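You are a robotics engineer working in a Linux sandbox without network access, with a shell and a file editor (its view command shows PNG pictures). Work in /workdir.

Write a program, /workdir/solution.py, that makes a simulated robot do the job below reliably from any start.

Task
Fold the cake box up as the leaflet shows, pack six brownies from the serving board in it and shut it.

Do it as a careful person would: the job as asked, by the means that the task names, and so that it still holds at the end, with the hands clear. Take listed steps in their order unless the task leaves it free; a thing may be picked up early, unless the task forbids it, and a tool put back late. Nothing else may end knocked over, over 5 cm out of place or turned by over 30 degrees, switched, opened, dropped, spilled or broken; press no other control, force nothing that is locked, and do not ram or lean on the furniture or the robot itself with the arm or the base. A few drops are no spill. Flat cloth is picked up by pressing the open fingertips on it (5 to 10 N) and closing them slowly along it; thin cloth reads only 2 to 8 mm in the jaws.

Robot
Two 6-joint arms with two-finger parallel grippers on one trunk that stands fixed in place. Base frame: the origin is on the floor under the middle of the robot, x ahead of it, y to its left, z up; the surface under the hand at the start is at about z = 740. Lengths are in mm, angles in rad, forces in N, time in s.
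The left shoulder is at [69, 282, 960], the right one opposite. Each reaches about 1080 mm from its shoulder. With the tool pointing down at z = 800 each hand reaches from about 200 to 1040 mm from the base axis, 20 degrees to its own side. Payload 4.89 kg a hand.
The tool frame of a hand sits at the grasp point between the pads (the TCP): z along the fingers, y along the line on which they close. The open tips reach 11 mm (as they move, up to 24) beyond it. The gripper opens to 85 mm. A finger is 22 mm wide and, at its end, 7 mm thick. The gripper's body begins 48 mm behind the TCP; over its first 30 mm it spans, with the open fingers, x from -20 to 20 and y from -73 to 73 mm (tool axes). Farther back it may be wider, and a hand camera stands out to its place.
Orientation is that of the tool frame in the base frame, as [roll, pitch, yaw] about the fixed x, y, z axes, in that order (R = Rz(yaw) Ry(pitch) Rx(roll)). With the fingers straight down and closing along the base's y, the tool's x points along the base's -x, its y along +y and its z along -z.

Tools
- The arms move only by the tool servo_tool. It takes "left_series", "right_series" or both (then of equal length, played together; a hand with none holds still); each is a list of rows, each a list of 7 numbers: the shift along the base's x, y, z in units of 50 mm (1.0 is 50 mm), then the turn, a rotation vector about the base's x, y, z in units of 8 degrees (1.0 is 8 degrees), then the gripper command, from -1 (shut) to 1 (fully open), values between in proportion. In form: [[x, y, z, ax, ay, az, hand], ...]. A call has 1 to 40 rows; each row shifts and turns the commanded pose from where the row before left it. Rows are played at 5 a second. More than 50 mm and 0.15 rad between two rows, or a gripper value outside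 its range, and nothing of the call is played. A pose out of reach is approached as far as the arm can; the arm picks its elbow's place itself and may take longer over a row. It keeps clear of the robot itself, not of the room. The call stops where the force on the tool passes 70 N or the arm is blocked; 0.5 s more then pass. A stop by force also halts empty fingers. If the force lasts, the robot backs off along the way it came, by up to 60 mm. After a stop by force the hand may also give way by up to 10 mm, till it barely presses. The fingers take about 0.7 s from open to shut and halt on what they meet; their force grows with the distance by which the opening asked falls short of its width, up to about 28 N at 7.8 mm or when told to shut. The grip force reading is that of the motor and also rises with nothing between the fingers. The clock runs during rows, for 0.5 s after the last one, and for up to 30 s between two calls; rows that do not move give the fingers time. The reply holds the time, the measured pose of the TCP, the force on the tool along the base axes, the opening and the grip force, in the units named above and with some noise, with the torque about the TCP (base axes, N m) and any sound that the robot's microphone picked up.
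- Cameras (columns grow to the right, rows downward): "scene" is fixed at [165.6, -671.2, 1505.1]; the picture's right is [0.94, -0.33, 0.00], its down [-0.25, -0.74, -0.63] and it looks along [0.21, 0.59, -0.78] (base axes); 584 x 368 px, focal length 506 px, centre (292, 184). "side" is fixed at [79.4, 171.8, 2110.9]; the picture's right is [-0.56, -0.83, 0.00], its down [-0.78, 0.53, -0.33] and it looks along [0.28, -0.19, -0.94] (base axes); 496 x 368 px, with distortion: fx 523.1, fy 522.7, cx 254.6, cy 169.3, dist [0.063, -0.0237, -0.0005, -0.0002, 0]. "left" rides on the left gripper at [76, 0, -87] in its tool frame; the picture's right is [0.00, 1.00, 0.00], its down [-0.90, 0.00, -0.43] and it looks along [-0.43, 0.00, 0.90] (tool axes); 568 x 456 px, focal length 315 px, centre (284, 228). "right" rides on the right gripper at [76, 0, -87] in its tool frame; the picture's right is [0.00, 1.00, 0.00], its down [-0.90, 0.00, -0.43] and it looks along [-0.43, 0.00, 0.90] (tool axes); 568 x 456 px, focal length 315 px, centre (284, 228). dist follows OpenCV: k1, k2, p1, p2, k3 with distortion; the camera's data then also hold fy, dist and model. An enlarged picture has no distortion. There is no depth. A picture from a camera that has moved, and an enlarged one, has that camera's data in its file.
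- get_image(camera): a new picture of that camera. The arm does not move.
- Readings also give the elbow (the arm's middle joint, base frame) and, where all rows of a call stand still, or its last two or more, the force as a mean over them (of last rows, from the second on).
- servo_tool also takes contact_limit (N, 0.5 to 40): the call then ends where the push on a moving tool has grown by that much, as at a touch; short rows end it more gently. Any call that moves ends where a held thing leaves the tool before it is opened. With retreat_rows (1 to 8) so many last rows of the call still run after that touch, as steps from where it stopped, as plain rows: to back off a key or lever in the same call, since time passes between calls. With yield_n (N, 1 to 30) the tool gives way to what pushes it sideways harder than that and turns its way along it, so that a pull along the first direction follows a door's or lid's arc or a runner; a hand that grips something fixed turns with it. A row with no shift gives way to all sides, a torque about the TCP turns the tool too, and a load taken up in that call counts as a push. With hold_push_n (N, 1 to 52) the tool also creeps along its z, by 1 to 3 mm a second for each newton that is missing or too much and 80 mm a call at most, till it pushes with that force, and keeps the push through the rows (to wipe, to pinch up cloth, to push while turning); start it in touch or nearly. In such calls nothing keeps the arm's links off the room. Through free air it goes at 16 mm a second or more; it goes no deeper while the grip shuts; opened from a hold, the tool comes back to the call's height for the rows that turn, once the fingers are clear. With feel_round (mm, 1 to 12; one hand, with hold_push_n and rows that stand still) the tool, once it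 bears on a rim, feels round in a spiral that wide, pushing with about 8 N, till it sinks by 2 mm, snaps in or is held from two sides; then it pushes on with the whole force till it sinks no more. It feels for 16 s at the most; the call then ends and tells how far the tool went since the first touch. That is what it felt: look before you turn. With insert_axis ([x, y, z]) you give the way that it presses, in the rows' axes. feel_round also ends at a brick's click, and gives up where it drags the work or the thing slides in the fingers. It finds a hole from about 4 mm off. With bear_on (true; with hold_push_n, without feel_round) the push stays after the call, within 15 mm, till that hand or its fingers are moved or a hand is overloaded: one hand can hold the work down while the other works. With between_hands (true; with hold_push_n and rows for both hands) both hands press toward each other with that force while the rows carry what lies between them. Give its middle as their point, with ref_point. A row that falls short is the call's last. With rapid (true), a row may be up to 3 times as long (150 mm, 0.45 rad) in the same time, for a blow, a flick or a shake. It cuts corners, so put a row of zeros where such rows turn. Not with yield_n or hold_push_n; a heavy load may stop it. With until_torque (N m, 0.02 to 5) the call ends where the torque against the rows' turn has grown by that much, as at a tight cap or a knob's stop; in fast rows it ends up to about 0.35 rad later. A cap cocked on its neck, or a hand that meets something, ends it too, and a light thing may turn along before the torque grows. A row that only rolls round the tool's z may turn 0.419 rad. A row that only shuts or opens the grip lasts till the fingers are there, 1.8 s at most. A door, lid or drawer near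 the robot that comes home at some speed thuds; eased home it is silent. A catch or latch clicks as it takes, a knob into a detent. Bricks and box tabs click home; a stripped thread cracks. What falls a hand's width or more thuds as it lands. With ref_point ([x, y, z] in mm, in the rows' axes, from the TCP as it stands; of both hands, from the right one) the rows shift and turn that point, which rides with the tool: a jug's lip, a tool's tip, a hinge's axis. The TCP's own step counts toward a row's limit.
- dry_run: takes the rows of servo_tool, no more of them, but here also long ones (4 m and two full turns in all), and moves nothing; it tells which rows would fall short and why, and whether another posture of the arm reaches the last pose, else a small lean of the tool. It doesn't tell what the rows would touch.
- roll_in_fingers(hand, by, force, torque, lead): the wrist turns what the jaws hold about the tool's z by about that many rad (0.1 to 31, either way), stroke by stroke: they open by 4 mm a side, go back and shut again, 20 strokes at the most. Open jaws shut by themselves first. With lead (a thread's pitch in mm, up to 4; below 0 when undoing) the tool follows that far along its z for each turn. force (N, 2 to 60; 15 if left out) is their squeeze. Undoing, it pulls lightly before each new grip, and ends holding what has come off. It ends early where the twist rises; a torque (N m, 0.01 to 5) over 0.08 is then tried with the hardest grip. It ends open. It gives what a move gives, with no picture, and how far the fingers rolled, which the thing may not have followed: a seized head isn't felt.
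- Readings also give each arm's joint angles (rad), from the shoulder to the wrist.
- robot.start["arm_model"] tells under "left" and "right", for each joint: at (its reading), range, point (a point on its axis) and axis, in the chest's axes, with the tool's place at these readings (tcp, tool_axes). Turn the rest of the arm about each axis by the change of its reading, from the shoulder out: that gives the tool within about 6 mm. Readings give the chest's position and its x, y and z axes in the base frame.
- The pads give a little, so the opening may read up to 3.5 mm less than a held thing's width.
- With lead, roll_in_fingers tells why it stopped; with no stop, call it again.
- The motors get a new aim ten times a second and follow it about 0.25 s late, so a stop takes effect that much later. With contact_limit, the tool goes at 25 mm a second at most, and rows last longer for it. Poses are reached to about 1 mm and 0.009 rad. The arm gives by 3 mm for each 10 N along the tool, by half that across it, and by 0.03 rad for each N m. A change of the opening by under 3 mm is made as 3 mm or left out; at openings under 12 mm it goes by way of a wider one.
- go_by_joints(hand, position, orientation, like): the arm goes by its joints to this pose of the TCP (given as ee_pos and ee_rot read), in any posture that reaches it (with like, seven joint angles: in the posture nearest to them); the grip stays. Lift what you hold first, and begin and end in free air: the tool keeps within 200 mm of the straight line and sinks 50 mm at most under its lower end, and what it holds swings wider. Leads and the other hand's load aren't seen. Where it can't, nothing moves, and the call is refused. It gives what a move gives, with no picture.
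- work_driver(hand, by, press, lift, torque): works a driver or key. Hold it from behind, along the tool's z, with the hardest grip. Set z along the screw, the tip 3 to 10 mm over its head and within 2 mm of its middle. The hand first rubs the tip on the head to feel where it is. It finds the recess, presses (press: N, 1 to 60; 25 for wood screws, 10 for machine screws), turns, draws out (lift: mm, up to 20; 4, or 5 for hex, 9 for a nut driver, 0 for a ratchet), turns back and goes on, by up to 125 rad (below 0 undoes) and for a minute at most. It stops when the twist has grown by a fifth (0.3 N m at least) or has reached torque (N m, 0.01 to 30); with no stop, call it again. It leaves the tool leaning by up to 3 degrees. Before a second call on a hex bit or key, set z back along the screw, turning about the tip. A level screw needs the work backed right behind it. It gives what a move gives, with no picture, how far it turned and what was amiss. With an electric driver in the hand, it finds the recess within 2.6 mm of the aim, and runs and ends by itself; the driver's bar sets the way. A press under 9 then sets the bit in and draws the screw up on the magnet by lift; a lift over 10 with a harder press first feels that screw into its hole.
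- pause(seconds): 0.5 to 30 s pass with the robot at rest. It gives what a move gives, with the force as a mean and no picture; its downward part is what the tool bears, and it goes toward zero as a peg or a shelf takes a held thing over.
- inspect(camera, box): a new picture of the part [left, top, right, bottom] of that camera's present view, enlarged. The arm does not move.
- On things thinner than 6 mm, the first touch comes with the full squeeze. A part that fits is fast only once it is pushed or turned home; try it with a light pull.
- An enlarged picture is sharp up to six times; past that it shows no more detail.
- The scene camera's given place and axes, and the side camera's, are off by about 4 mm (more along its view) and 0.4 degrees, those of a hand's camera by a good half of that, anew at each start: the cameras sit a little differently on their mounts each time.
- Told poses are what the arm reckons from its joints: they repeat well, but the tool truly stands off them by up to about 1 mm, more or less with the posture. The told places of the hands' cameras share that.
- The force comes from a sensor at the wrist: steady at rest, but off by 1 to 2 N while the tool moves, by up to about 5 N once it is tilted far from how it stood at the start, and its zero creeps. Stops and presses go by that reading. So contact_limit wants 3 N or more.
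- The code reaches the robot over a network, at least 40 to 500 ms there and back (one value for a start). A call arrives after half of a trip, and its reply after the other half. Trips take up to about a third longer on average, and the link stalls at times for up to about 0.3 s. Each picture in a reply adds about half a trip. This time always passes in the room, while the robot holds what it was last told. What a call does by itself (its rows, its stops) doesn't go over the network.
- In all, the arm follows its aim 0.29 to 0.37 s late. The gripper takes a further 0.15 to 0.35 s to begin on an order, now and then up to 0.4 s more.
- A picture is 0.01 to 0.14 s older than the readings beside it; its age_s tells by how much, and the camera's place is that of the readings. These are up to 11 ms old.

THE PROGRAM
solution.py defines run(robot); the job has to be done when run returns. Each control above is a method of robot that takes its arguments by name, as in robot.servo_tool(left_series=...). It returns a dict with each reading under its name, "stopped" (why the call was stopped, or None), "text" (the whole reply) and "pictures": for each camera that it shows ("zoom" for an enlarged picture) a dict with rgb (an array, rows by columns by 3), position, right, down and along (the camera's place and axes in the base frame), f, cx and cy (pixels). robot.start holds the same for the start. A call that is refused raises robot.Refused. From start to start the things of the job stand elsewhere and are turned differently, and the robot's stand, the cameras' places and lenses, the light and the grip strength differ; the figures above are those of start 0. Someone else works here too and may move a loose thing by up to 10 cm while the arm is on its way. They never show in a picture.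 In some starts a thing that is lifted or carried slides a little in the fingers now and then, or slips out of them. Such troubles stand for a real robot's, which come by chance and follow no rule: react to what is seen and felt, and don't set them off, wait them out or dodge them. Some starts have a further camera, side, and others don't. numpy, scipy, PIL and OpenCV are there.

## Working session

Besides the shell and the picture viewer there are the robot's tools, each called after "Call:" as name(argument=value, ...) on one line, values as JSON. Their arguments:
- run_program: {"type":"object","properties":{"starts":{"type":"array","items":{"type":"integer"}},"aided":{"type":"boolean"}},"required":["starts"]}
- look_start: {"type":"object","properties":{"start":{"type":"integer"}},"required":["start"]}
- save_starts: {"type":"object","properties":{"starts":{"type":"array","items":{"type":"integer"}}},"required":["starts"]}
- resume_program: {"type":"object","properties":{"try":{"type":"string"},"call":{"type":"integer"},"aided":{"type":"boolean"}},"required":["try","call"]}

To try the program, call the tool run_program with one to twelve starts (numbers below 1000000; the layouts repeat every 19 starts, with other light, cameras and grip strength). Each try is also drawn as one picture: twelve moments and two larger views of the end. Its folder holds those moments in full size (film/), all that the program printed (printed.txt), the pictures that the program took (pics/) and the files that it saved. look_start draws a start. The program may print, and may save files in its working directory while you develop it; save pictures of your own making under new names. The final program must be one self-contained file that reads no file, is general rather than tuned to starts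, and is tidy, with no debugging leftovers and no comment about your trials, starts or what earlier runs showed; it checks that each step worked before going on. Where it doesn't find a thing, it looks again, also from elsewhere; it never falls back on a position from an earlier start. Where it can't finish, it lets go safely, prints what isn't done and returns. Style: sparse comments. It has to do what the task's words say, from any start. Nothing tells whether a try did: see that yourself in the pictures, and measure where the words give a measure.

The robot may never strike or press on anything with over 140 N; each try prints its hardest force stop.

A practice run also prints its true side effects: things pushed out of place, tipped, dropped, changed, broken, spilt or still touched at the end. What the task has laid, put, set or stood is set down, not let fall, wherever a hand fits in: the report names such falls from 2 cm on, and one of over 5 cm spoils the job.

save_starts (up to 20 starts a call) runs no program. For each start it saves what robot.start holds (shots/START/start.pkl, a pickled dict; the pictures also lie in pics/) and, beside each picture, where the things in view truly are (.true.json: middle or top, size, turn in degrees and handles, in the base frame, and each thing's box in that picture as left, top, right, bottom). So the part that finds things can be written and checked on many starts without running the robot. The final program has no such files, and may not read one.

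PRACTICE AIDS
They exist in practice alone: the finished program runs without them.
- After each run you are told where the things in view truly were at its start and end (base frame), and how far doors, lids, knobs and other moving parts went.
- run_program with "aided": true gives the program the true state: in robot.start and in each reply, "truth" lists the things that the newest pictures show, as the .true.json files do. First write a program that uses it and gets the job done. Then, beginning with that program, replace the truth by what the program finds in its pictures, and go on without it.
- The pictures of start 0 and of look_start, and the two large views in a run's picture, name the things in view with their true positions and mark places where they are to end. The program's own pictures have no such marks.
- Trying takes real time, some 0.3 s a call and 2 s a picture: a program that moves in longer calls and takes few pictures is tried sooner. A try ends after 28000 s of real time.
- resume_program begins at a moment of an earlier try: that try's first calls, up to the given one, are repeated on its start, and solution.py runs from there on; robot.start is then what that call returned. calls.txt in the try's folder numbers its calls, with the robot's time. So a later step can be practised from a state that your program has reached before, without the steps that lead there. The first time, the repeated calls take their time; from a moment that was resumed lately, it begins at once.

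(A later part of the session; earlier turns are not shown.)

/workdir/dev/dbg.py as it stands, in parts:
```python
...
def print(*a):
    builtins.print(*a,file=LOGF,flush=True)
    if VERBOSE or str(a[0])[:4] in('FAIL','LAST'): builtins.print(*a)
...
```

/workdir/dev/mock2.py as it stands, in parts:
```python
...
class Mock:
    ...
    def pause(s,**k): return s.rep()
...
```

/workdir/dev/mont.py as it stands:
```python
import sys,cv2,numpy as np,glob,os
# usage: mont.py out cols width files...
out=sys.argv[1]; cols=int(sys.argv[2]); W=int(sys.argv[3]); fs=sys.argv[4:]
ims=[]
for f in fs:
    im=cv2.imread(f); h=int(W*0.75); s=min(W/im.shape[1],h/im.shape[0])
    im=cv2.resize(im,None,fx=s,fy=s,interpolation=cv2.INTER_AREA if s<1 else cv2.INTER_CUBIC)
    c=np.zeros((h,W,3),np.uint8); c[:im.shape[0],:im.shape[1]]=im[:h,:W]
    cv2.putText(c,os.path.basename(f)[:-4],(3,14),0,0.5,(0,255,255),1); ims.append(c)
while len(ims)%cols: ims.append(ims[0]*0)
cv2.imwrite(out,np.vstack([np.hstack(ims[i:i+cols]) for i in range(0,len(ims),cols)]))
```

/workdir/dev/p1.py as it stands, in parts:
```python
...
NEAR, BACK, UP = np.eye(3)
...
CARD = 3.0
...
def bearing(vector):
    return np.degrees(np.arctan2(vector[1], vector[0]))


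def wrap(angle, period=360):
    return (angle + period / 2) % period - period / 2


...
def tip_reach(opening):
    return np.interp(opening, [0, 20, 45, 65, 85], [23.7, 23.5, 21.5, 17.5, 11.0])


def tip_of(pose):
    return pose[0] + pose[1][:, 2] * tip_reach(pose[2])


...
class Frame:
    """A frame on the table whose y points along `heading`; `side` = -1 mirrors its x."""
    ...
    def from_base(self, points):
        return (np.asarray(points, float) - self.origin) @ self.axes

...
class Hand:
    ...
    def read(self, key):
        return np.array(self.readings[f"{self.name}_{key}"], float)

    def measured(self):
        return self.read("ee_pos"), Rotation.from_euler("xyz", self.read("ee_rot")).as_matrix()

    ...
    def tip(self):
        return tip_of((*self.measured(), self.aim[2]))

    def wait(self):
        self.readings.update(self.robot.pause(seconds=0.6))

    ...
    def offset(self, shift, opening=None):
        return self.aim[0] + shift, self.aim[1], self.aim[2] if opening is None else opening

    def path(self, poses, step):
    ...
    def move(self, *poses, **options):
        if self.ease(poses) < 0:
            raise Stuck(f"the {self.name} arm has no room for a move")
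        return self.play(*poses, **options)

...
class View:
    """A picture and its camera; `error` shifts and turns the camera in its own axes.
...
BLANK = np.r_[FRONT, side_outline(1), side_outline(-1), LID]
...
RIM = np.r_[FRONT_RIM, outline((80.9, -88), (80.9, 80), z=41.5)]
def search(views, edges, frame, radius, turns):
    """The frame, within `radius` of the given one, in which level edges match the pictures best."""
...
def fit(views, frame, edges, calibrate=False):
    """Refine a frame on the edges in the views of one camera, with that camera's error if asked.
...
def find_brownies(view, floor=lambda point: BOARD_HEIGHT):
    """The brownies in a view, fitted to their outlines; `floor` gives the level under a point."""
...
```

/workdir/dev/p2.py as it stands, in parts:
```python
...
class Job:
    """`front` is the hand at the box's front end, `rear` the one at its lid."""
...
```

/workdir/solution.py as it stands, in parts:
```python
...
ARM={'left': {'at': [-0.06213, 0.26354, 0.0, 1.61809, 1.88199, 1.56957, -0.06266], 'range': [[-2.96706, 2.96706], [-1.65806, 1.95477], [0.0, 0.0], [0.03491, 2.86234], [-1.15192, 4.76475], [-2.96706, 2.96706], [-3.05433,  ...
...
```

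Call:
resume_program(try="135_start214", call=230, aided=true)

```text
start 214: the program ran to its end; ended at 626 s after 17 calls; force stops 0; side effects: brownie is still touched; picture: runs/137_start214/film.png
truly, at the start (base frame, mm): cake box middle [694.0, 187.0, 741.0], turned 137.0 degrees; brownie middle [669.0, -123.0, 759.0], turned -137.0 degrees; cake box inside top [693.0, 186.0, 743.0], turned 137.0 degrees; brownie middle [821.0, 31.0, 759.0], turned -139.0 degrees; brownie middle [869.0, 84.0, 759.0], turned -132.0 degrees; brownie middle [620.0, -176.0, 759.0], turned -133.0 degrees; brownie middle [717.0, -69.0, 759.0], turned -130.0 degrees; brownie middle [772.0, -22.0, 759.0], turned -134.0 degrees; cake box right front ear middle [692.0, 335.0, 741.0], turned to 0.0 degrees (shut 90.0, open 0.0); cake box lid flap middle [489.0, -37.0, 741.0], turned to 0.0 degrees (shut 90.0, open 0.0); cake box right side middle [619.0, 256.0, 741.0], turned to 0.0 degrees (shut 90.0, open 0.0); cake box front wall middle [766.0, 266.0, 741.0], turned to -0.0 degrees (shut 90.0, open 0.0); cake box wall top middle [781.0, 283.0, 741.0], turned to 0.0 degrees (shut 90.0, open 0.0); cake box left lid wing middle [620.0, -29.0, 741.0], turned to 0.0 degrees (shut 90.0, open 0.0); cake box inner wall middle [796.0, 299.0, 741.0], turned to 0.0 degrees (shut 90.0, open 0.0); cake box lid middle [554.0, 35.0, 741.0], turned to 0.0 degrees (shut 90.0, open 0.0)
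truly, at the end (base frame, mm): cake box middle [516.0, 182.0, 741.0], turned 172.0 degrees; brownie middle [627.0, 179.0, 783.0], turned -132.0 degrees; cake box inside top [516.0, 180.0, 743.0], turned 172.0 degrees; brownie middle [821.0, 31.0, 759.0], turned -139.0 degrees; brownie middle [620.0, -176.0, 759.0], turned -133.0 degrees; brownie middle [717.0, -69.0, 759.0], turned -130.0 degrees; brownie middle [772.0, -22.0, 759.0], turned -134.0 degrees; brownie middle [669.0, -123.0, 759.0], turned -137.0 degrees; cake box left side middle [597.0, 170.0, 761.0], turned to 88.2 degrees (shut 90.0, open 0.0); cake box left front ear middle [585.0, 256.0, 762.0], turned to 89.5 degrees (shut 90.0, open 0.0); cake box left back ear middle [564.0, 87.0, 762.0], turned to 80.6 degrees (shut 90.0, open 0.0); cake box wall top middle [528.0, 264.0, 781.0], turned to 78.7 degrees (shut 90.0, open 0.0); cake box inner wall middle [527.0, 261.0, 763.0], turned to 100.0 degrees (shut 90.0, open 0.0); cake box front wall middle [528.0, 268.0, 761.0], turned to 89.3 degrees (shut 90.0, open 0.0); cake box back wall middle [502.0, 79.0, 751.0], turned to 30.1 degrees (shut 90.0, open 0.0); cake box right side middle [435.0, 193.0, 761.0], turned to 88.2 degrees (shut 90.0, open 0.0)
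truly, parts that move: cake box right front ear turns from 90 (shut) to 0 (open) degrees: 0 at the start, 0 to 0 on the way, 0 at the end; cake box lid flap turns from 90 (shut) to 0 (open) degrees: 0 at the start, 0 to 0 on the way, 0 at the end; cake box right side turns from 90 (shut) to 0 (open) degrees: 0 at the start, 0 to 88.2 on the way, 88.2 at the end; cake box front wall turns from 90 (shut) to 0 (open) degrees: -0 at the start, -0 to 89.3 on the way, 89.3 at the end; cake box wall top turns from 90 (shut) to 0 (open) degrees: 0 at the start, 0 to 78.7 on the way, 78.7 at the end; cake box left lid wing turns from 90 (shut) to 0 (open) degrees: 0 at the start, 0 to 93.1 on the way, 93 at the end; cake box inner wall turns from 90 (shut) to 0 (open) degrees: 0 at the start, 0 to 100 on the way, 100 at the end; cake box lid turns from 90 (shut) to 0 (open) degrees: 0 at the start, 0 to 0 on the way, 0 at the end
up tip [-198.6 -121.3   52.4] box [641.0, 128.0, 741.0] 138.0 0 br [869.0, 86.0, 785.0] 8 [771.0, 798.0] F [ 0.2  0.5 -0.5]
-140 tip [-140.7  -28.5   52.4] box [641.0, 128.0, 741.0] 138.0 0 br [764.0, 56.0, 785.0] 8 [772.0, 798.0] F [ 0.2  0.6 -0.5]
-110 tip [-110.2  -28.8   52.4] box [641.0, 128.0, 741.0] 138.0 0 br [741.0, 76.0, 785.0] 8 [771.0, 798.0] F [ 0.5  0.4 -0.7]
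-90 tip [-90.4 -28.7  52.6] box [630.0, 134.0, 741.0] 141.0 0 br [727.0, 89.0, 785.0] 8 [771.0, 798.0] F [ 0.4  0.  -0.5]
-70 tip [-70.5 -28.8  52.5] box [613.0, 144.0, 741.0] 145.0 0 br [712.0, 102.0, 784.0] 8 [770.0, 798.0] F [ 0.4  0.2 -0.5]
-40 tip [-40.9 -28.9  52.4] box [588.0, 155.0, 741.0] 152.0 0 br [691.0, 122.0, 784.0] 10 [769.0, 799.0] F [ 0.3  0.4 -0.4]
0 tip [ -0.6 -28.9  52.1] box [553.0, 169.0, 741.0] 161.0 0 br [661.0, 149.0, 783.0] 11 [768.0, 798.0] F [ 0.6  0.1 -0.6]
46 tip [ 45.5 -29.3  52.5] box [516.0, 182.0, 741.0] 172.0 0 br [627.0, 179.0, 783.0] 12 [768.0, 798.0] F [ 0.5  0.3 -0.3]
```

Call:
save_starts(starts=[210,214])

```text
shots/210: start.pkl, pics/000_scene.true.json, pics/000_right.true.json, pics/000_left.true.json, pics/000_side.true.json
shots/214: start.pkl, pics/000_scene.true.json, pics/000_right.true.json, pics/000_left.true.json, pics/000_side.true.json
```

```bash
cd /workdir && cp dev/sol_134.py solution.py; P=runs/135_start210/pics; ls $P | grep png | tr '\n' ' '; python dev/mont.py /tmp/a.png 6 300 $(ls $P/*.png | tail -30); tail -40 runs/135_start210/calls.txt | tr '\n' ';'
```

```text
000_left.png 000_right.png 000_scene.png 000_side.png 003_scene.png 004_left.png 005_right.png 012_left.png 014_left.png 017_left.png 021_right.png 023_right.png 026_right.png 036_right.png 050_right.png 075_right.png 081_left.png 091_left.png 099_right.png 121_right.png 131_left.png 142_left.png 152_right.png 168_right.png 215_right.png 233_left.png 275_right.png 278_right.png 282_right.png 288_right.png 294_right.png 298_right.png 304_right.png 309_right.png 314_right.png 320_right.png 325_right.png 329_right.png 336_right.png 341_right.png 345_right.png 351_right.png 357_right.png 361_left.png 367_left.png 372_left.png 376_right.png 380_right.png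 386_right.png 391_right.png 395_right.png 314 815.8 s servo_tool;315 817.0 s pause;316 821.6 s servo_tool;317 821.7 s get_image;318 826.0 s servo_tool;319 827.8 s servo_tool;320 829.2 s servo_tool;321 832.1 s servo_tool;322 832.2 s get_image;323 836.2 s servo_tool;324 839.8 s servo_tool;325 839.9 s get_image;326 842.3 s servo_tool;327 844.3 s servo_tool;328 846.1 s servo_tool;329 846.3 s get_image;330 847.7 s servo_tool;331 850.5 s servo_tool;332 853.1 s servo_tool;333 854.3 s pause;334 857.5 s servo_tool;335 857.6 s get_image;336 861.9 s servo_tool;337 863.9 s servo_tool;338 865.3 s servo_tool;339 867.7 s servo_tool;340 867.9 s get_image;341 870.2 s servo_tool;342 876.6 s servo_tool;343 878.4 s servo_tool;344 878.5 s get_image;345 879.8 s servo_tool;346 882.2 s servo_tool;347 885.6 s servo_tool;348 886.9 s pause;349 889.0 s servo_tool;350 890.0 s servo_tool;351 891.3 s servo_tool;352 893.2 s servo_tool;353 898.1 s servo_tool;
```

View /tmp/a.png

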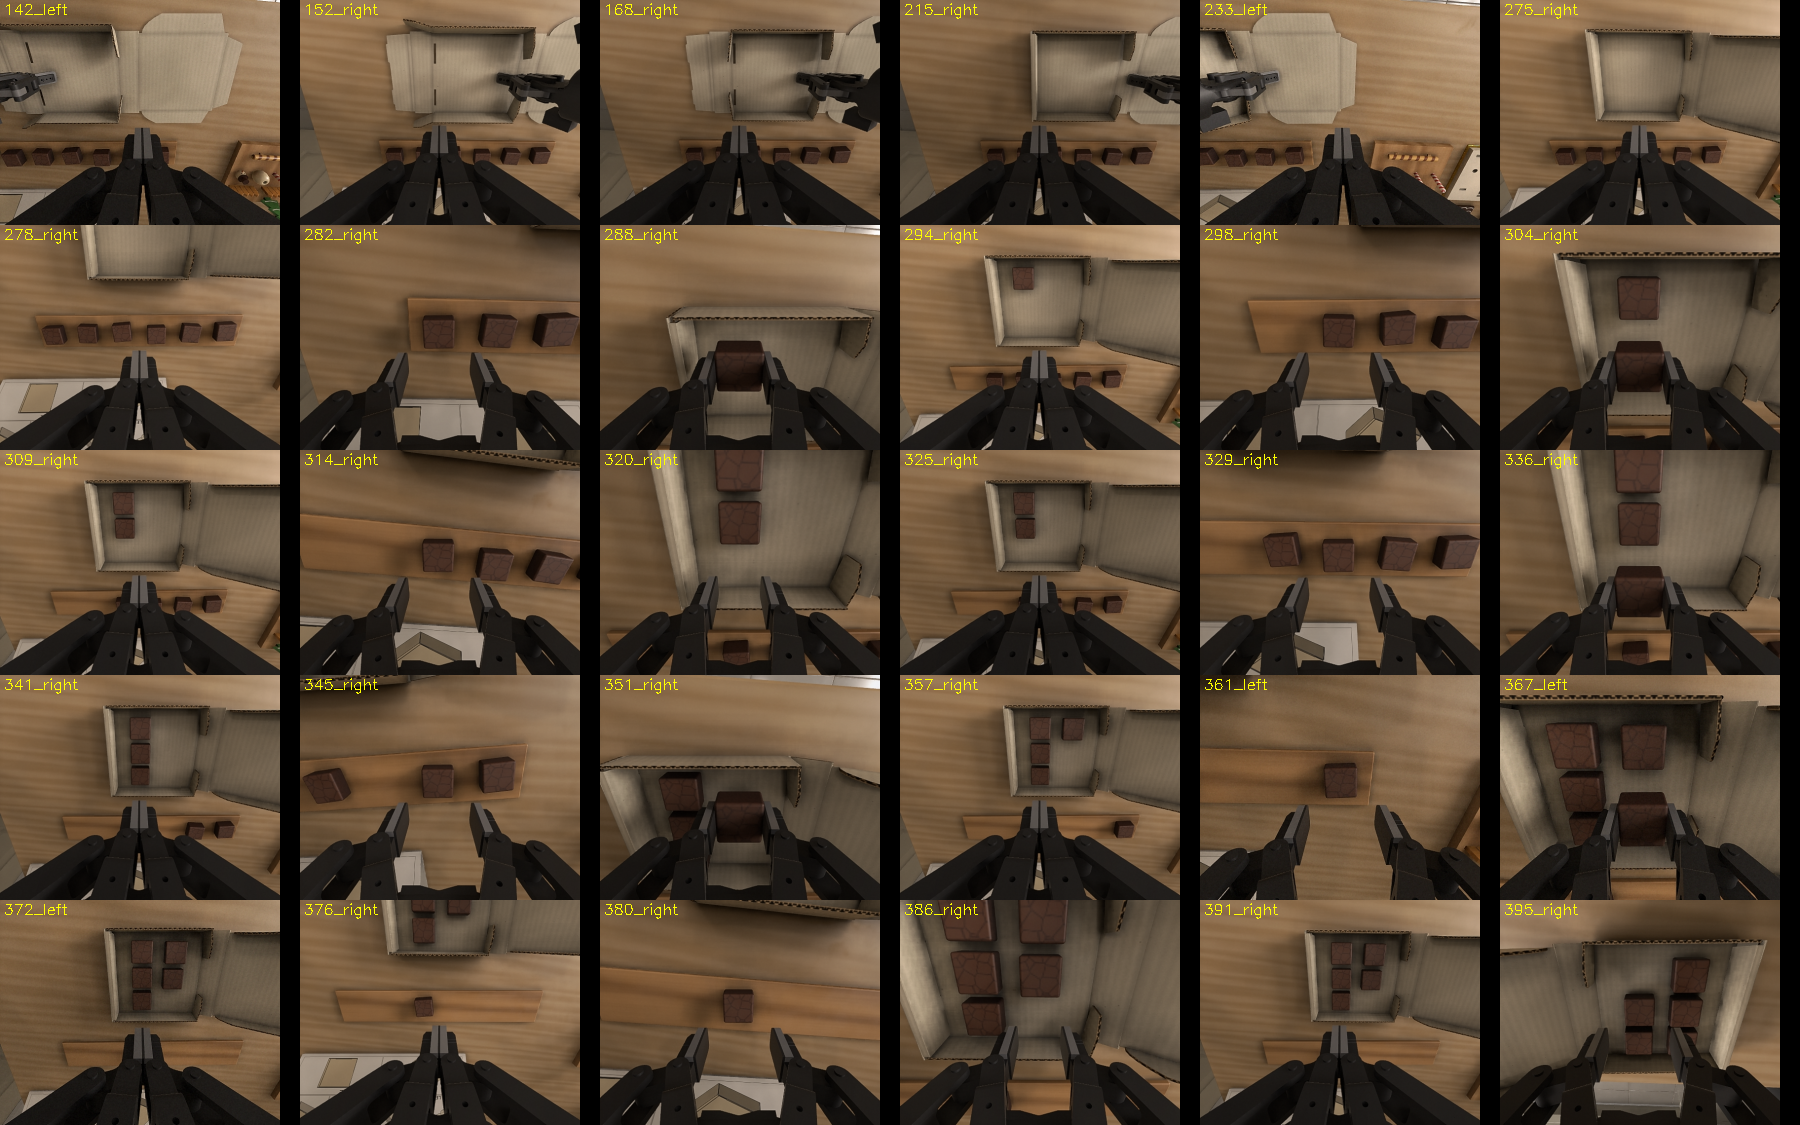

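```bash
cd /workdir/dev && cat > ldrun.py <<'E'
"""load a clean run's pictures with the calibration that the program found"""
import sys,json,glob,pickle,os
exec(open('/workdir/dev/p1.py').read()+open('/workdir/dev/p2.py').read())
np.set_printoptions(precision=1,suppress=True,linewidth=200)
class Run:
    def __init__(s,d):
        s.hues={'left':[],'right':[],'scene':[]}; s.err={k:np.zeros(6) for k in s.hues}
        fs=[f for f in sorted(glob.glob(d+'/pics/*.png')) if '/000_' not in f]
        views=[s.load(f) for f in fs[:3]]
        score,blank=search(views,BLANK,Frame(600,0,90),420,range(0,360,3))
        br=[b.origin for v in views for b in find_brownies(v) if np.linalg.norm(b.origin-blank.origin)<500]
        box=Frame(*blank.origin[:2],blank.heading,-np.sign(blank.from_base(np.median(br,0))[0]))
        for k in (3,6):
            n=fs[k][:-4].split('_')[-1]; vs=[s.load(f) for f in fs[k:k+3]]
            box=fit(vs[:1],box,BLANK)[0]; box,s.err[n],_=fit(vs,box,BLANK,calibrate=True)
        s.box=box; s.V={os.path.basename(f)[:-4]:s.load(f) for f in fs[9:]}
    def load(s,path):
        j=json.load(open(path[:-4]+'.json')); j={k:(np.array(v) if isinstance(v,list) else v) for k,v in j.items()}; j['rgb']=cv2.imread(path)[...,::-1]
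        n=path[:-4].split('_')[-1]; v=View(j,s.err[n],s.hues[n] if n!='scene' else ()); s.hues[n]=v.wood_hues; return v
E
cat > /tmp/t.py <<'E'
exec(open('/workdir/dev/ldrun.py').read())
r=Run('/workdir/runs/135_start210')
box=Frame(595,53,49,r.box.side)
for n in('341_right','357_right','372_left','391_right','395_right'):
    v=r.V[n]
    if n<'395': box=fit([v],box,RIM)[0]
    print(n,box.origin,box.heading)
    for b in find_brownies(v,lambda p: CARD if (np.abs(box.from_base(p)[:2])<81).all() else 8): print('   ',box.from_base(b.origin)[:2],round(wrap(b.heading-box.heading,90)),b.stands)
v=r.V['391_right']
m=(v.cake>0)|(v.light<v.wood_light-1.45)
im=np.hstack([v.picture['rgb'][40:260,180:440,::-1],np.dstack([v.cake*255,m*255,m*255])[40:260,180:440].astype(np.uint8)])
cv2.imwrite('/tmp/a.png',cv2.resize(im,None,fx=3,fy=3,interpolation=cv2.INTER_NEAREST))
E
python /tmp/t.py; grep -n get_image ../runs/135_start210/calls.txt | sed -n 26,40p
```

```text
341_right [596.1  54.7 740. ] 48.4799915052479
    [ 46.8 -27.5] -1 False
    [ -0.  -27.2] 0 False
    [-46.7 -27.4] 0 False
    [-187.8  179.5] 0 False
    [-191.7  108.3] -8 False
357_right [596.2  54.6 740. ] 48.42685021497128
    [ 47.1 -27.5] 0 False
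    [46.  32.8] 1 False
    [  0.1 -27. ] 0 False
    [-46.8 -27.4] 0 False
    [-187.9  179.8] 1 False
372_left [594.3  53.2 740. ] 48.77720612345455
    [ 47.5 -27. ] 1 False
    [46. 33.] 1 False
    [-1.4 31.4] 0 False
391_right [596.   54.6 740. ] 48.446441176333835
    [ 46.9 -27.3] 0 False
    [45.2 32.7] 1 False
    [  0.2 -26.9] 0 False
    [-1.4 31.3] 0 False
    [-46.6 -27.3] 0 False
395_right [596.   54.6 740. ] 48.446441176333835
242:242 671.8 s get_image
247:247 682.5 s get_image
251:251 689.6 s get_image
257:257 701.6 s get_image
262:262 711.6 s get_image
266:266 718.3 s get_image
272:272 729.7 s get_image
277:277 739.7 s get_image
281:281 746.6 s get_image
287:287 758.2 s get_image
292:292 768.9 s get_image
296:296 775.7 s get_image
302:302 788.3 s get_image
307:307 798.5 s get_image
311:311 809.0 s get_image
```

View /tmp/a.png

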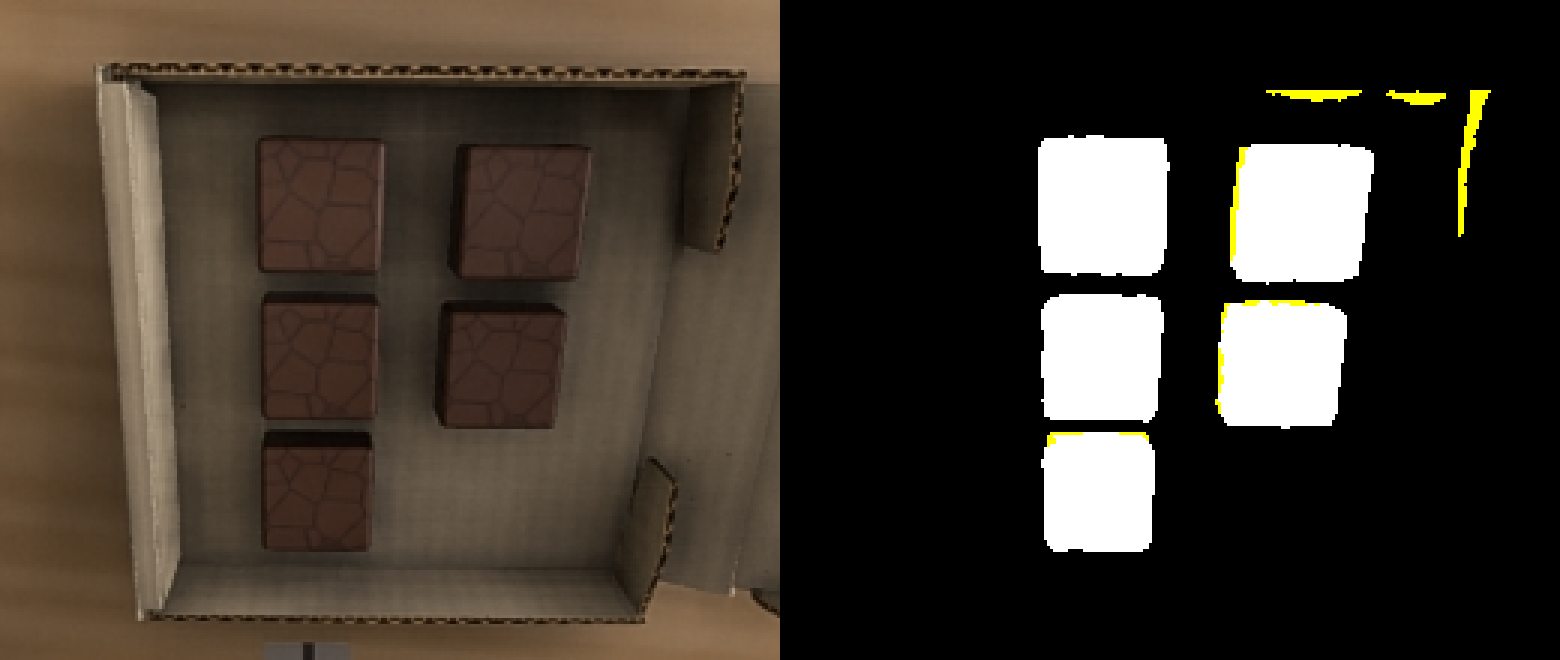

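```bash
cd /workdir/dev && cat > /tmp/t.py <<'E'
exec(open('/workdir/dev/ldrun.py').read())
r=Run('/workdir/runs/135_start210')
box=fit([r.V['372_left']],Frame(595,53,49,r.box.side),RIM)[0]
for n in('376_right',):
    v=r.V[n]
    for b in find_brownies(v,lambda p: CARD if (np.abs(box.from_base(p)[:2])<81).all() else 8): print('   ',box.from_base(b.origin)[:2],round(wrap(b.heading-box.heading,90)),b.stands)
m=(v.cake>0)|(v.light<v.wood_light-1.45)
im=np.hstack([v.picture['rgb'][0:260,160:440,::-1],np.dstack([v.cake*255,m*255,m*255])[0:260,160:440].astype(np.uint8)])
cv2.imwrite('/tmp/a.png',cv2.resize(im,None,fx=2,fy=2,interpolation=cv2.INTER_NEAREST))
E
python /tmp/t.py; cat > /tmp/x.py <<'E'

def run(robot):
    np.set_printoptions(precision=1,suppress=True,linewidth=200)
    S=dict(robot.start); S.update(robot.pause(seconds=0.5)); S['arm_model']=ARM
    class R: start=S
    j=Job(R)
    for h in j.hands: h.robot=robot
    h=min(j.hands,key=lambda h:h.read('ee_pos')[2]); h.aim=(*h.measured(),36.5)
    def show(tag):
        r=robot.get_image(camera=h.name)
        br=min([t for t in r['truth'] if t['name']=='brownie'],key=lambda t:np.linalg.norm(t['centre']-h.tip()))
        print(tag,'tip',h.tip(),'br',br['centre'],br.get('yaw'),br.get('tilt'),'w',h.read('gripper_width'),'gf',h.read('grasp_force'),'F',h.read('contact_force'))
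    show('grip')
    for k in range(8):
        h.move(h.offset(UP*5),step=2.5,rest=1); show(k)
E
cat > /tmp/b.py <<'E'
import pickle,json,sys
s=pickle.load(open('/workdir/shots/%s/start.pkl'%sys.argv[1],'rb'))
arm=json.loads(json.dumps(s['arm_model'],default=lambda a:a.tolist()))
open('/workdir/solution.py','w').write(open('/workdir/dev/p1.py').read()+open('/workdir/dev/p2.py').read()+'\nARM=%r\n'%arm+open('/tmp/x.py').read())
E
python /tmp/b.py 210; sed -n 264,274p ../runs/135_start210/calls.txt
```

```text
    [-12.4  32.3] -1 True
    [-189.2  -30.6] 5 False
264 716.4 s servo_tool
265 718.2 s servo_tool
266 718.3 s get_image
267 719.8 s servo_tool
268 722.6 s servo_tool
269 725.3 s servo_tool
270 726.5 s pause
271 729.5 s servo_tool
272 729.7 s get_image
273 734.0 s servo_tool
274 735.9 s servo_tool
```

View /tmp/a.png

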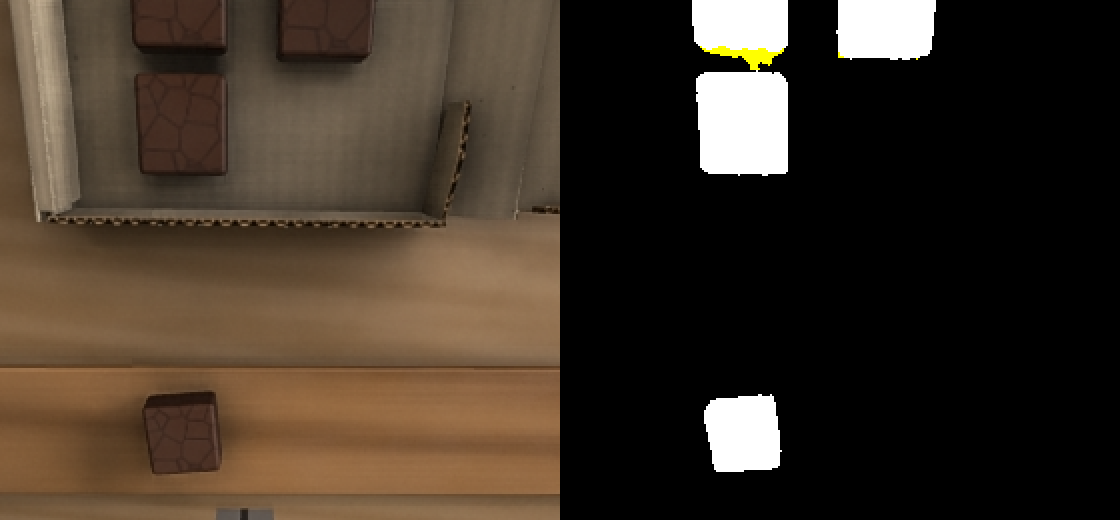

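Call:
resume_program(try="135_start210", call=270, aided=true)

```text
start 210: the program ran to its end; ended at 741 s after 18 calls; force stops 0; side effects: none; picture: runs/139_start210/film.png
truly, at the start (base frame, mm): cake box middle [567.0, 21.0, 742.0], turned -50.0 degrees; brownie middle [810.0, 8.0, 759.0], turned -135.0 degrees; cake box inside top [569.0, 22.0, 743.0], turned -50.0 degrees; brownie middle [623.0, -212.0, 759.0], turned -129.0 degrees; brownie middle [854.0, 64.0, 759.0], turned -128.0 degrees; brownie middle [713.0, -99.0, 759.0], turned -126.0 degrees; brownie middle [765.0, -49.0, 759.0], turned -130.0 degrees; brownie middle [668.0, -156.0, 759.0], turned -133.0 degrees; cake box left back ear middle [584.0, 166.0, 742.0], turned to 0.0 degrees (shut 90.0, open 0.0); cake box left lid wing middle [670.0, 225.0, 741.0], turned to 0.0 degrees (shut 90.0, open 0.0); cake box lid middle [727.0, 153.0, 741.0], turned to 0.1 degrees (shut 90.0, open 0.0); cake box back wall middle [649.0, 89.0, 742.0], turned to -0.1 degrees (shut 90.0, open 0.0); cake box left side middle [503.0, 99.0, 742.0], turned to -0.0 degrees (shut 90.0, open 0.0); cake box right front ear middle [549.0, -125.0, 742.0], turned to -0.0 degrees (shut 90.0, open 0.0); leaflet middle [820.0, -332.0, 873.0], turned -131.0 degrees; cake box lid flap middle [801.0, 215.0, 741.0], turned to 0.0 degrees (shut 90.0, open 0.0)
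truly, at the end (base frame, mm): cake box middle [595.0, 53.0, 741.0], turned -41.0 degrees; brownie middle [541.0, 63.0, 754.0], turned -132.0 degrees; cake box inside top [596.0, 55.0, 743.0], turned -41.0 degrees; brownie middle [576.0, 33.0, 754.0], turned -132.0 degrees; brownie middle [854.0, 64.0, 759.0], turned -128.0 degrees; brownie middle [714.0, -98.0, 759.0], turned -126.0 degrees; brownie middle [765.0, -49.0, 759.0], turned -130.0 degrees; brownie middle [810.0, 8.0, 759.0], turned -135.0 degrees; serving board middle [740.0, -75.0, 744.0], turned -131.0 degrees; cake box right side middle [656.0, -1.0, 761.0], turned to 88.7 degrees (shut 90.0, open 0.0); cake box right front ear middle [583.0, -47.0, 761.0], turned to 89.5 degrees (shut 90.0, open 0.0); cake box right back ear middle [697.0, 78.0, 761.0], turned to 82.0 degrees (shut 90.0, open 0.0); cake box wall top middle [540.0, -9.0, 781.0], turned to 87.3 degrees (shut 90.0, open 0.0); cake box inner wall middle [542.0, -7.0, 762.0], turned to 91.6 degrees (shut 90.0, open 0.0); cake box front wall middle [538.0, -12.0, 761.0], turned to 89.2 degrees (shut 90.0, open 0.0); cake box back wall middle [663.0, 131.0, 752.0], turned to 31.5 degrees (shut 90.0, open 0.0)
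truly, parts that move: cake box left back ear turns from 90 (shut) to 0 (open) degrees: 0 at the start, -33.1 to 158.1 on the way, 82 at the end; cake box left lid wing turns from 90 (shut) to 0 (open) degrees: 0 at the start, 0 to 172 on the way, 93.4 at the end; cake box lid turns from 90 (shut) to 0 (open) degrees: 0.1 at the start, -0.6 to 0.9 on the way, -0.6 at the end; cake box back wall turns from 90 (shut) to 0 (open) degrees: -0.1 at the start, -0.1 to 89.6 on the way, 31.5 at the end; cake box left side turns from 90 (shut) to 0 (open) degrees: -0 at the start, -0 to 147.9 on the way, 88.7 at the end; cake box right front ear turns from 90 (shut) to 0 (open) degrees: -0 at the start, -52.7 to 156.5 on the way, 89.5 at the end; cake box lid flap turns from 90 (shut) to 0 (open) degrees: 0 at the start, 0 to 104.4 on the way, 54.7 at the end; cake box right side turns from 90 (shut) to 0 (open) degrees: -0 at the start, -0 to 153 on the way, 88.7 at the end
grip tip [714.8 -97.9 752.9] br [714.0, -98.0, 759.0] -126.0 0 w 36.4 gf 0.0 F [-0.4 -0.2 -1.1]
0 tip [715.2 -97.6 757.8] br [714.0, -98.0, 759.0] -126.0 0 w 36.4 gf 0.7 F [ 0.2  0.1 -1.2]
1 tip [715.1 -98.2 763.1] br [714.0, -98.0, 759.0] -126.0 0 w 36.4 gf 0.2 F [ 0.3  0.1 -1.5]
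2 tip [714.7 -98.1 767.9] br [714.0, -98.0, 759.0] -126.0 0 w 36.4 gf 0.2 F [ 0.4 -0.2 -1.5]
3 tip [715.  -98.1 773.2] br [714.0, -98.0, 759.0] -126.0 0 w 36.4 gf 0.0 F [ 0.3  0.2 -1. ]
4 tip [715.  -98.2 778.2] br [714.0, -98.0, 759.0] -126.0 0 w 36.4 gf 0.1 F [ 0.6  0.1 -1.1]
5 tip [714.8 -98.  782.7] br [714.0, -98.0, 759.0] -126.0 0 w 36.4 gf 0.0 F [ 0.1  0.5 -1.3]
6 tip [714.9 -98.2 788.1] br [714.0, -98.0, 759.0] -126.0 0 w 36.4 gf 0.1 F [ 0.1  0.3 -1. ]
7 tip [714.9 -98.1 793. ] br [714.0, -98.0, 759.0] -126.0 0 w 36.4 gf 0.1 F [ 0.5  0.3 -1.2]
```

```bash
cd /workdir && grep -il "dent" dev/*.py runs/*/printed.txt runs/*/log.txt 2>/dev/null | head -20; cat dev/x_pk.py | head -60; cat > /tmp/x.py <<'E'

def run(robot):
    np.set_printoptions(precision=1,suppress=True,linewidth=200)
    S=dict(robot.start); S.update(robot.pause(seconds=0.5)); S['arm_model']=ARM
    class R: start=S
    j=Job(R)
    for h in j.hands: h.robot=robot
    h=min(j.hands,key=lambda h:h.read('ee_pos')[2]); h.aim=(*h.measured(),36.5)
    def near():
        r=robot.get_image(camera=h.name)
        return min([t for t in r['truth'] if t['name']=='brownie'],key=lambda t:np.linalg.norm(t['centre']-h.tip()))
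    p0=h.aim
    place=Frame(*p0[0][:2],bearing(p0[1][:,1]))
    def at(w,dz=0): return (tip_of(p0)-p0[1][:,2]*tip_reach(w)+UP*dz,p0[1],w)
    for w in WS:
        h.move(at(w+9.6),rest=4)
        h.move(*(at(w+g) for g in(6.4,3.2,0)),rest=4); h.wait()
        a=(h.read('gripper_width'),h.read('grasp_force')); h.wait(); b=h.read('grasp_force')
        h.move(at(w,15),step=15,rest=2); t=near()
        print(w,'w',a[0],'gf',a[1],b,h.read('grasp_force'),{k:v for k,v in t.items() if k not in('name','box','foot_top_z')})
        h.move(at(w),step=5,rest=2)
    h.move(at(50),rest=3); h.move(at(50,60))
WS=(36.5,36.2,35.9,35.6,35.3,35.0)
E
python /tmp/b.py 210
```

```text
dev/p2.py
dev/p2_075.py
dev/p2_084.py
dev/p2_091.py
dev/p2_097.py
dev/p2_109.py
dev/p2_119.py
dev/sol_119.py
dev/sol_134.py
TRACE=[]
def pack(s):
    h=s.front
    def go(b,seq):
        F=Frame(b[0],b[1],s.box.heading+wrap(b[2]-s.box.heading,90),s.box.side)
        at=lambda z,o:F.pose([0,0,z],o)
        h.travel(at(60,52),100); h.move(at(13,52),step=8,rest=1); out=[]
        for o in seq:
            n=s.robot.n; h.move(at(13,o),rest=5 if o<44 else 3)
            if o<44:
                v=[[h.read('gripper_width'),h.read('grasp_force')]]
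                for _ in range(2): h.force(); v.append([h.read('gripper_width'),h.read('grasp_force')])
                out.append('%g:w%.1f g%.1f'%(o,*np.mean(v,0)))
        h.move(at(13,52),rest=3); h.move(at(70,52)); print('LAST',' | '.join(out))
    go((671,-136,-132),[41,38,35,32,44,38,35,44,38,35,32,29,44,38,35,44,38,35,32,29,26,44,38,35,32])
    go((620,-187,-139),[34.5,52]*12)
Job.pack=pack
```

Call:
resume_program(try="135_start210", call=270, aided=true)

```text
start 210: the program ran to its end; ended at 793 s after 45 calls; force stops 0; side effects: none; picture: runs/140_start210/film.png
truly, at the start (base frame, mm): cake box middle [567.0, 21.0, 742.0], turned -50.0 degrees; brownie middle [810.0, 8.0, 759.0], turned -135.0 degrees; cake box inside top [569.0, 22.0, 743.0], turned -50.0 degrees; brownie middle [623.0, -212.0, 759.0], turned -129.0 degrees; brownie middle [854.0, 64.0, 759.0], turned -128.0 degrees; brownie middle [713.0, -99.0, 759.0], turned -126.0 degrees; brownie middle [765.0, -49.0, 759.0], turned -130.0 degrees; brownie middle [668.0, -156.0, 759.0], turned -133.0 degrees; cake box left back ear middle [584.0, 166.0, 742.0], turned to 0.0 degrees (shut 90.0, open 0.0); cake box left lid wing middle [670.0, 225.0, 741.0], turned to 0.0 degrees (shut 90.0, open 0.0); cake box lid middle [727.0, 153.0, 741.0], turned to 0.1 degrees (shut 90.0, open 0.0); cake box back wall middle [649.0, 89.0, 742.0], turned to -0.1 degrees (shut 90.0, open 0.0); cake box left side middle [503.0, 99.0, 742.0], turned to -0.0 degrees (shut 90.0, open 0.0); cake box right front ear middle [549.0, -125.0, 742.0], turned to -0.0 degrees (shut 90.0, open 0.0); leaflet middle [820.0, -332.0, 873.0], turned -131.0 degrees; cake box lid flap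 middle [801.0, 215.0, 741.0], turned to 0.0 degrees (shut 90.0, open 0.0)
truly, at the end (base frame, mm): cake box middle [595.0, 53.0, 741.0], turned -41.0 degrees; brownie middle [541.0, 63.0, 754.0], turned -132.0 degrees; cake box inside top [596.0, 55.0, 743.0], turned -41.0 degrees; brownie middle [576.0, 33.0, 754.0], turned -132.0 degrees; brownie middle [855.0, 64.0, 759.0], turned -128.0 degrees; brownie middle [715.0, -97.0, 759.0], turned -126.0 degrees; brownie middle [765.0, -49.0, 759.0], turned -130.0 degrees; brownie middle [810.0, 8.0, 759.0], turned -135.0 degrees; serving board middle [740.0, -75.0, 744.0], turned -131.0 degrees; cake box right side middle [656.0, -1.0, 761.0], turned to 88.7 degrees (shut 90.0, open 0.0); cake box right back ear middle [697.0, 78.0, 761.0], turned to 82.0 degrees (shut 90.0, open 0.0); cake box wall top middle [540.0, -9.0, 781.0], turned to 87.3 degrees (shut 90.0, open 0.0); cake box inner wall middle [542.0, -7.0, 762.0], turned to 91.6 degrees (shut 90.0, open 0.0); cake box front wall middle [538.0, -12.0, 761.0], turned to 89.2 degrees (shut 90.0, open 0.0); cake box right lid wing middle [774.0, 141.0, 818.0], turned to 93.5 degrees (shut 90.0, open 0.0); cake box back wall middle [663.0, 131.0, 752.0], turned to 31.5 degrees (shut 90.0, open 0.0)
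truly, parts that move: cake box left back ear turns from 90 (shut) to 0 (open) degrees: 0 at the start, 0 to 0 on the way, 0 at the end; cake box left lid wing turns from 90 (shut) to 0 (open) degrees: 0 at the start, 0 to 0 on the way, 0 at the end; cake box lid turns from 90 (shut) to 0 (open) degrees: 0.1 at the start, 0.1 to 0.1 on the way, 0.1 at the end; cake box back wall turns from 90 (shut) to 0 (open) degrees: -0.1 at the start, -0.1 to 31.5 on the way, 31.5 at the end; cake box left side turns from 90 (shut) to 0 (open) degrees: -0 at the start, -0 to -0 on the way, -0 at the end; cake box right front ear turns from 90 (shut) to 0 (open) degrees: -0 at the start, -0 to -0 on the way, -0 at the end; cake box lid flap turns from 90 (shut) to 0 (open) degrees: 0 at the start, 0 to 0 on the way, 0 at the end; cake box right side turns from 90 (shut) to 0 (open) degrees: 88.7 at the start, 88.7 to 88.7 on the way, 88.7 at the end
36.5 w 36.4 gf 0.0 0.1 0.1 {'centre': [714.0, -98.0, 759.0], 'size': [38.0, 38.0, 22.0], 'yaw': -126.0, 'tilt': 0}
36.2 w 36.4 gf 0.2 0.1 0.2 {'centre': [714.0, -98.0, 759.0], 'size': [38.0, 38.0, 22.0], 'yaw': -126.0, 'tilt': 0}
35.9 w 36.4 gf 0.1 0.1 0.0 {'centre': [714.0, -98.0, 759.0], 'size': [38.0, 38.0, 22.0], 'yaw': -126.0, 'tilt': 0}
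35.6 w 36.0 gf 1.0 0.4 0.6 {'centre': [714.0, -98.0, 773.0], 'size': [38.0, 38.0, 22.0], 'yaw': -126.0, 'tilt': 0}
35.3 w 36.0 gf 0.7 0.7 1.2 {'centre': [714.0, -97.0, 775.0], 'size': [38.0, 38.0, 22.0], 'yaw': -126.0, 'tilt': 0}
35.0 w 35.6 gf 1.0 0.6 1.0 {'centre': [714.0, -97.0, 775.0], 'size': [38.0, 38.0, 22.0], 'yaw': -126.0, 'tilt': 0}
```

```bash
cd /workdir && grep -l ":w[0-9.]* g" runs/*/printed.txt | while read f; do echo $f; grep ":w[0-9.]* g" $f | cut -c1-1500; done; grep -h -i "side effects" runs/*/*.txt 2>/dev/null | sort | uniq -c | head; for f in dev/p2_064.py dev/p2_075.py dev/p2_091.py; do grep -n -i -A8 "dents" $f; done; sed -i 's/^WS=.*/WS=(35.0,34.5,34.0,33.5,33.0,32.5,32.0,31.0)/' /tmp/x.py; python /tmp/b.py 210
```

```text
runs/067_start3/printed.txt
LAST 41:w41.2 g0.0 | 38:w38.4 g0.1 | 35:w34.0 g2.1 | 32:w32.4 g3.9 | 38:w38.0 g0.0 | 35:w34.7 g1.5 | 38:w38.0 g0.4 | 35:w34.7 g1.9 | 32:w32.9 g3.2 | 29:w29.8 g0.4 | 38:w37.5 g0.1 | 35:w34.7 g0.0 | 38:w37.5 g0.0 | 35:w34.7 g0.1 | 32:w32.0 g0.0 | 29:w29.2 g0.8 | 26:w26.5 g3.6 | 38:w38.4 g0.1 | 35:w35.2 g0.0 | 32:w32.4 g0.1
LAST 34.5:w34.7 g1.4 | 34.5:w33.6 g2.6 | 34.5:w34.7 g1.5 | 34.5:w34.5 g2.1 | 34.5:w34.7 g1.3 | 34.5:w34.9 g1.6 | 34.5:w34.0 g2.3 | 34.5:w35.2 g1.6 | 34.5:w34.7 g1.7 | 34.5:w35.2 g1.2 | 34.5:w34.5 g1.7 | 34.5:w34.7 g1.4
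runs/085_start37/printed.txt
LAST [47.2, 44.1, 41, 37.9] 1 47.2:w47.2 g0.1 | 44.1:w43.9 g0.0 | 41:w41.2 g0.0 | 37.9:w38.0 g0.0 | w38.0 g0.1 | up w38.0 g0.2 | z759.0 [38.0, 38.0, 22.0]
runs/086_start37/printed.txt
LAST [46.8, 43.7, 40.6, 37.5] 1 46.8:w46.8 g0.1 | 43.7:w43.6 g0.0 | 40.6:w40.9 g0.1 | 37.5:w38.0 g0.5 | w38.0 g0.6 | up w38.0 g0.0 | z798.0 [38.0, 38.0, 22.0]
LAST [46.3, 43.2, 40.1, 37] 1 46.3:w46.8 g0.1 | 43.2:w42.8 g0.0 | 40.1:w40.0 g0.1 | 37:w37.3 g1.7 | w37.4 g1.0 | up w37.6 g0.8 | z799.0 [38.0, 38.0, 22.0]
LAST [45.5, 42.4, 39.3, 36.2] 1 45.5:w45.2 g0.1 | 42.4:w42.5 g0.0 | 39.3:w39.2 g0.0 | 36.2:w36.7 g1.0 | w36.7 g0.8 | up w36.7 g0.6 | z799.0 [38.0, 38.0, 22.0]
LAST [44.7, 41.6, 38.5, 35.4] 1 44.7:w44.5 g0.1 | 41.6:w41.6 g0.1 | 38.5:w38.3 g0.1 | 35.4:w35.3 g1.6 | w35.3 g1.1 | up w35.3 g1.1 | z798.0 [38.0, 38.0, 22.0]
444:        # Cake dents easily: close in small steps, and only till the fingers bear on it.
445-        hand.move(*(at(brownie, level + 5, opening, lean) for opening in (46, 42, 38, 34.5)), rest=4)
446-        while hand.read("grasp_force") < 0.6 and hand.aim[2] > 26:
447-            hand.move(hand.offset(0, hand.aim[2] - 3.1), rest=4)
448-        opening = hand.aim[2]
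449-        x, y, _ = self.box.from_base(brownie.origin)
450-        way = [brownie] + ([self.box.shifted(np.sign(x) * 140, spot[1])] if y > 60 else []) + [goal]
451-        hand.move(*(at(place, 53, opening, lean) for place in way), step=20, rest=1)
452-        hand.move(at(goal, CARD + 5.3, opening, lean), step=3, rest=2, contact_limit=4)
464:        # Cake dents easily: close in small steps, to just under its width.
465-        hand.move(*(at(brownie, level + 5, opening + gap, lean) for gap in (9.6, 6.4, 3.2, 0)), rest=4)
466-        x, y, _ = self.box.from_base(brownie.origin)
467-        way = [brownie] + ([self.box.shifted(np.sign(x) * 140, spot[1])] if y > 60 else []) + [goal]
468-        hand.move(*(at(place, 53, opening, lean) for place in way), step=20, rest=1)
469-        hand.move(at(goal, CARD + 5.3, opening, lean), step=3, rest=2, contact_limit=4)
470-        hand.move(hand.offset(0, 46), rest=3)
471-        hand.move(hand.offset(UP * 60), step=20)
472-        return hand
```

Call:
resume_program(try="135_start210", call=270, aided=true)

```text
start 210: the program ran to its end; ended at 814 s after 59 calls; force stops 0; side effects: none; picture: runs/141_start210/film.png
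truly, at the start (base frame, mm): cake box middle [567.0, 21.0, 742.0], turned -50.0 degrees; brownie middle [810.0, 8.0, 759.0], turned -135.0 degrees; cake box inside top [569.0, 22.0, 743.0], turned -50.0 degrees; brownie middle [623.0, -212.0, 759.0], turned -129.0 degrees; brownie middle [854.0, 64.0, 759.0], turned -128.0 degrees; brownie middle [713.0, -99.0, 759.0], turned -126.0 degrees; brownie middle [765.0, -49.0, 759.0], turned -130.0 degrees; brownie middle [668.0, -156.0, 759.0], turned -133.0 degrees; cake box left back ear middle [584.0, 166.0, 742.0], turned to 0.0 degrees (shut 90.0, open 0.0); cake box left lid wing middle [670.0, 225.0, 741.0], turned to 0.0 degrees (shut 90.0, open 0.0); cake box lid middle [727.0, 153.0, 741.0], turned to 0.1 degrees (shut 90.0, open 0.0); cake box back wall middle [649.0, 89.0, 742.0], turned to -0.1 degrees (shut 90.0, open 0.0); cake box left side middle [503.0, 99.0, 742.0], turned to -0.0 degrees (shut 90.0, open 0.0); cake box right front ear middle [549.0, -125.0, 742.0], turned to -0.0 degrees (shut 90.0, open 0.0); leaflet middle [820.0, -332.0, 873.0], turned -131.0 degrees; cake box lid flap middle [801.0, 215.0, 741.0], turned to 0.0 degrees (shut 90.0, open 0.0)
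truly, at the end (base frame, mm): cake box middle [595.0, 53.0, 741.0], turned -41.0 degrees; brownie middle [541.0, 63.0, 754.0], turned -132.0 degrees; cake box inside top [596.0, 55.0, 743.0], turned -41.0 degrees; brownie middle [576.0, 33.0, 754.0], turned -132.0 degrees; brownie middle [854.0, 64.0, 759.0], turned -128.0 degrees; brownie middle [714.0, -98.0, 759.0], turned -126.0 degrees; brownie middle [765.0, -49.0, 759.0], turned -130.0 degrees; brownie middle [810.0, 8.0, 759.0], turned -135.0 degrees; serving board middle [740.0, -75.0, 744.0], turned -131.0 degrees; cake box right side middle [656.0, -1.0, 761.0], turned to 88.7 degrees (shut 90.0, open 0.0); cake box right back ear middle [697.0, 78.0, 761.0], turned to 82.0 degrees (shut 90.0, open 0.0); cake box wall top middle [540.0, -9.0, 781.0], turned to 87.3 degrees (shut 90.0, open 0.0); cake box inner wall middle [542.0, -7.0, 762.0], turned to 91.6 degrees (shut 90.0, open 0.0); cake box front wall middle [538.0, -12.0, 761.0], turned to 89.2 degrees (shut 90.0, open 0.0); cake box right lid wing middle [774.0, 141.0, 818.0], turned to 93.5 degrees (shut 90.0, open 0.0); cake box back wall middle [663.0, 131.0, 752.0], turned to 31.5 degrees (shut 90.0, open 0.0)
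truly, parts that move: cake box left back ear turns from 90 (shut) to 0 (open) degrees: 0 at the start, 0 to 0 on the way, 0 at the end; cake box left lid wing turns from 90 (shut) to 0 (open) degrees: 0 at the start, 0 to 0 on the way, 0 at the end; cake box lid turns from 90 (shut) to 0 (open) degrees: 0.1 at the start, 0.1 to 0.1 on the way, 0.1 at the end; cake box back wall turns from 90 (shut) to 0 (open) degrees: -0.1 at the start, -0.1 to 31.5 on the way, 31.5 at the end; cake box left side turns from 90 (shut) to 0 (open) degrees: -0 at the start, -0 to -0 on the way, -0 at the end; cake box right front ear turns from 90 (shut) to 0 (open) degrees: -0 at the start, -0 to -0 on the way, -0 at the end; cake box lid flap turns from 90 (shut) to 0 (open) degrees: 0 at the start, 0 to 0 on the way, 0 at the end; cake box right side turns from 90 (shut) to 0 (open) degrees: 88.7 at the start, 88.7 to 88.7 on the way, 88.7 at the end
35.0 w 35.2 gf 0.8 1.4 0.8 {'centre': [714.0, -98.0, 774.0], 'size': [38.0, 38.0, 22.0], 'yaw': -126.0, 'tilt': 0}
34.5 w 34.8 gf 0.7 0.7 0.2 {'centre': [714.0, -98.0, 774.0], 'size': [38.0, 38.0, 22.0], 'yaw': -126.0, 'tilt': 0}
34.0 w 34.0 gf 1.1 0.9 1.4 {'centre': [715.0, -98.0, 774.0], 'size': [38.0, 38.0, 22.0], 'yaw': -126.0, 'tilt': 0}
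33.5 w 33.6 gf 1.3 1.5 1.6 {'centre': [714.0, -98.0, 774.0], 'size': [38.0, 38.0, 22.0], 'yaw': -126.0, 'tilt': 0}
33.0 w 33.6 gf 1.7 1.7 1.4 {'centre': [714.0, -98.0, 774.0], 'size': [38.0, 38.0, 22.0], 'yaw': -126.0, 'tilt': 0}
32.5 w 33.2 gf 1.4 1.4 1.9 {'centre': [714.0, -98.0, 774.0], 'size': [38.0, 38.0, 22.0], 'yaw': -126.0, 'tilt': 0}
32.0 w 32.0 gf 2.3 2.5 2.8 {'centre': [714.0, -98.0, 774.0], 'size': [38.0, 38.0, 22.0], 'yaw': -126.0, 'tilt': 0}
31.0 w 32.0 gf 2.7 3.0 2.6 {'centre': [714.0, -98.0, 774.0], 'size': [38.0, 38.0, 22.0], 'yaw': -126.0, 'tilt': 0}
```

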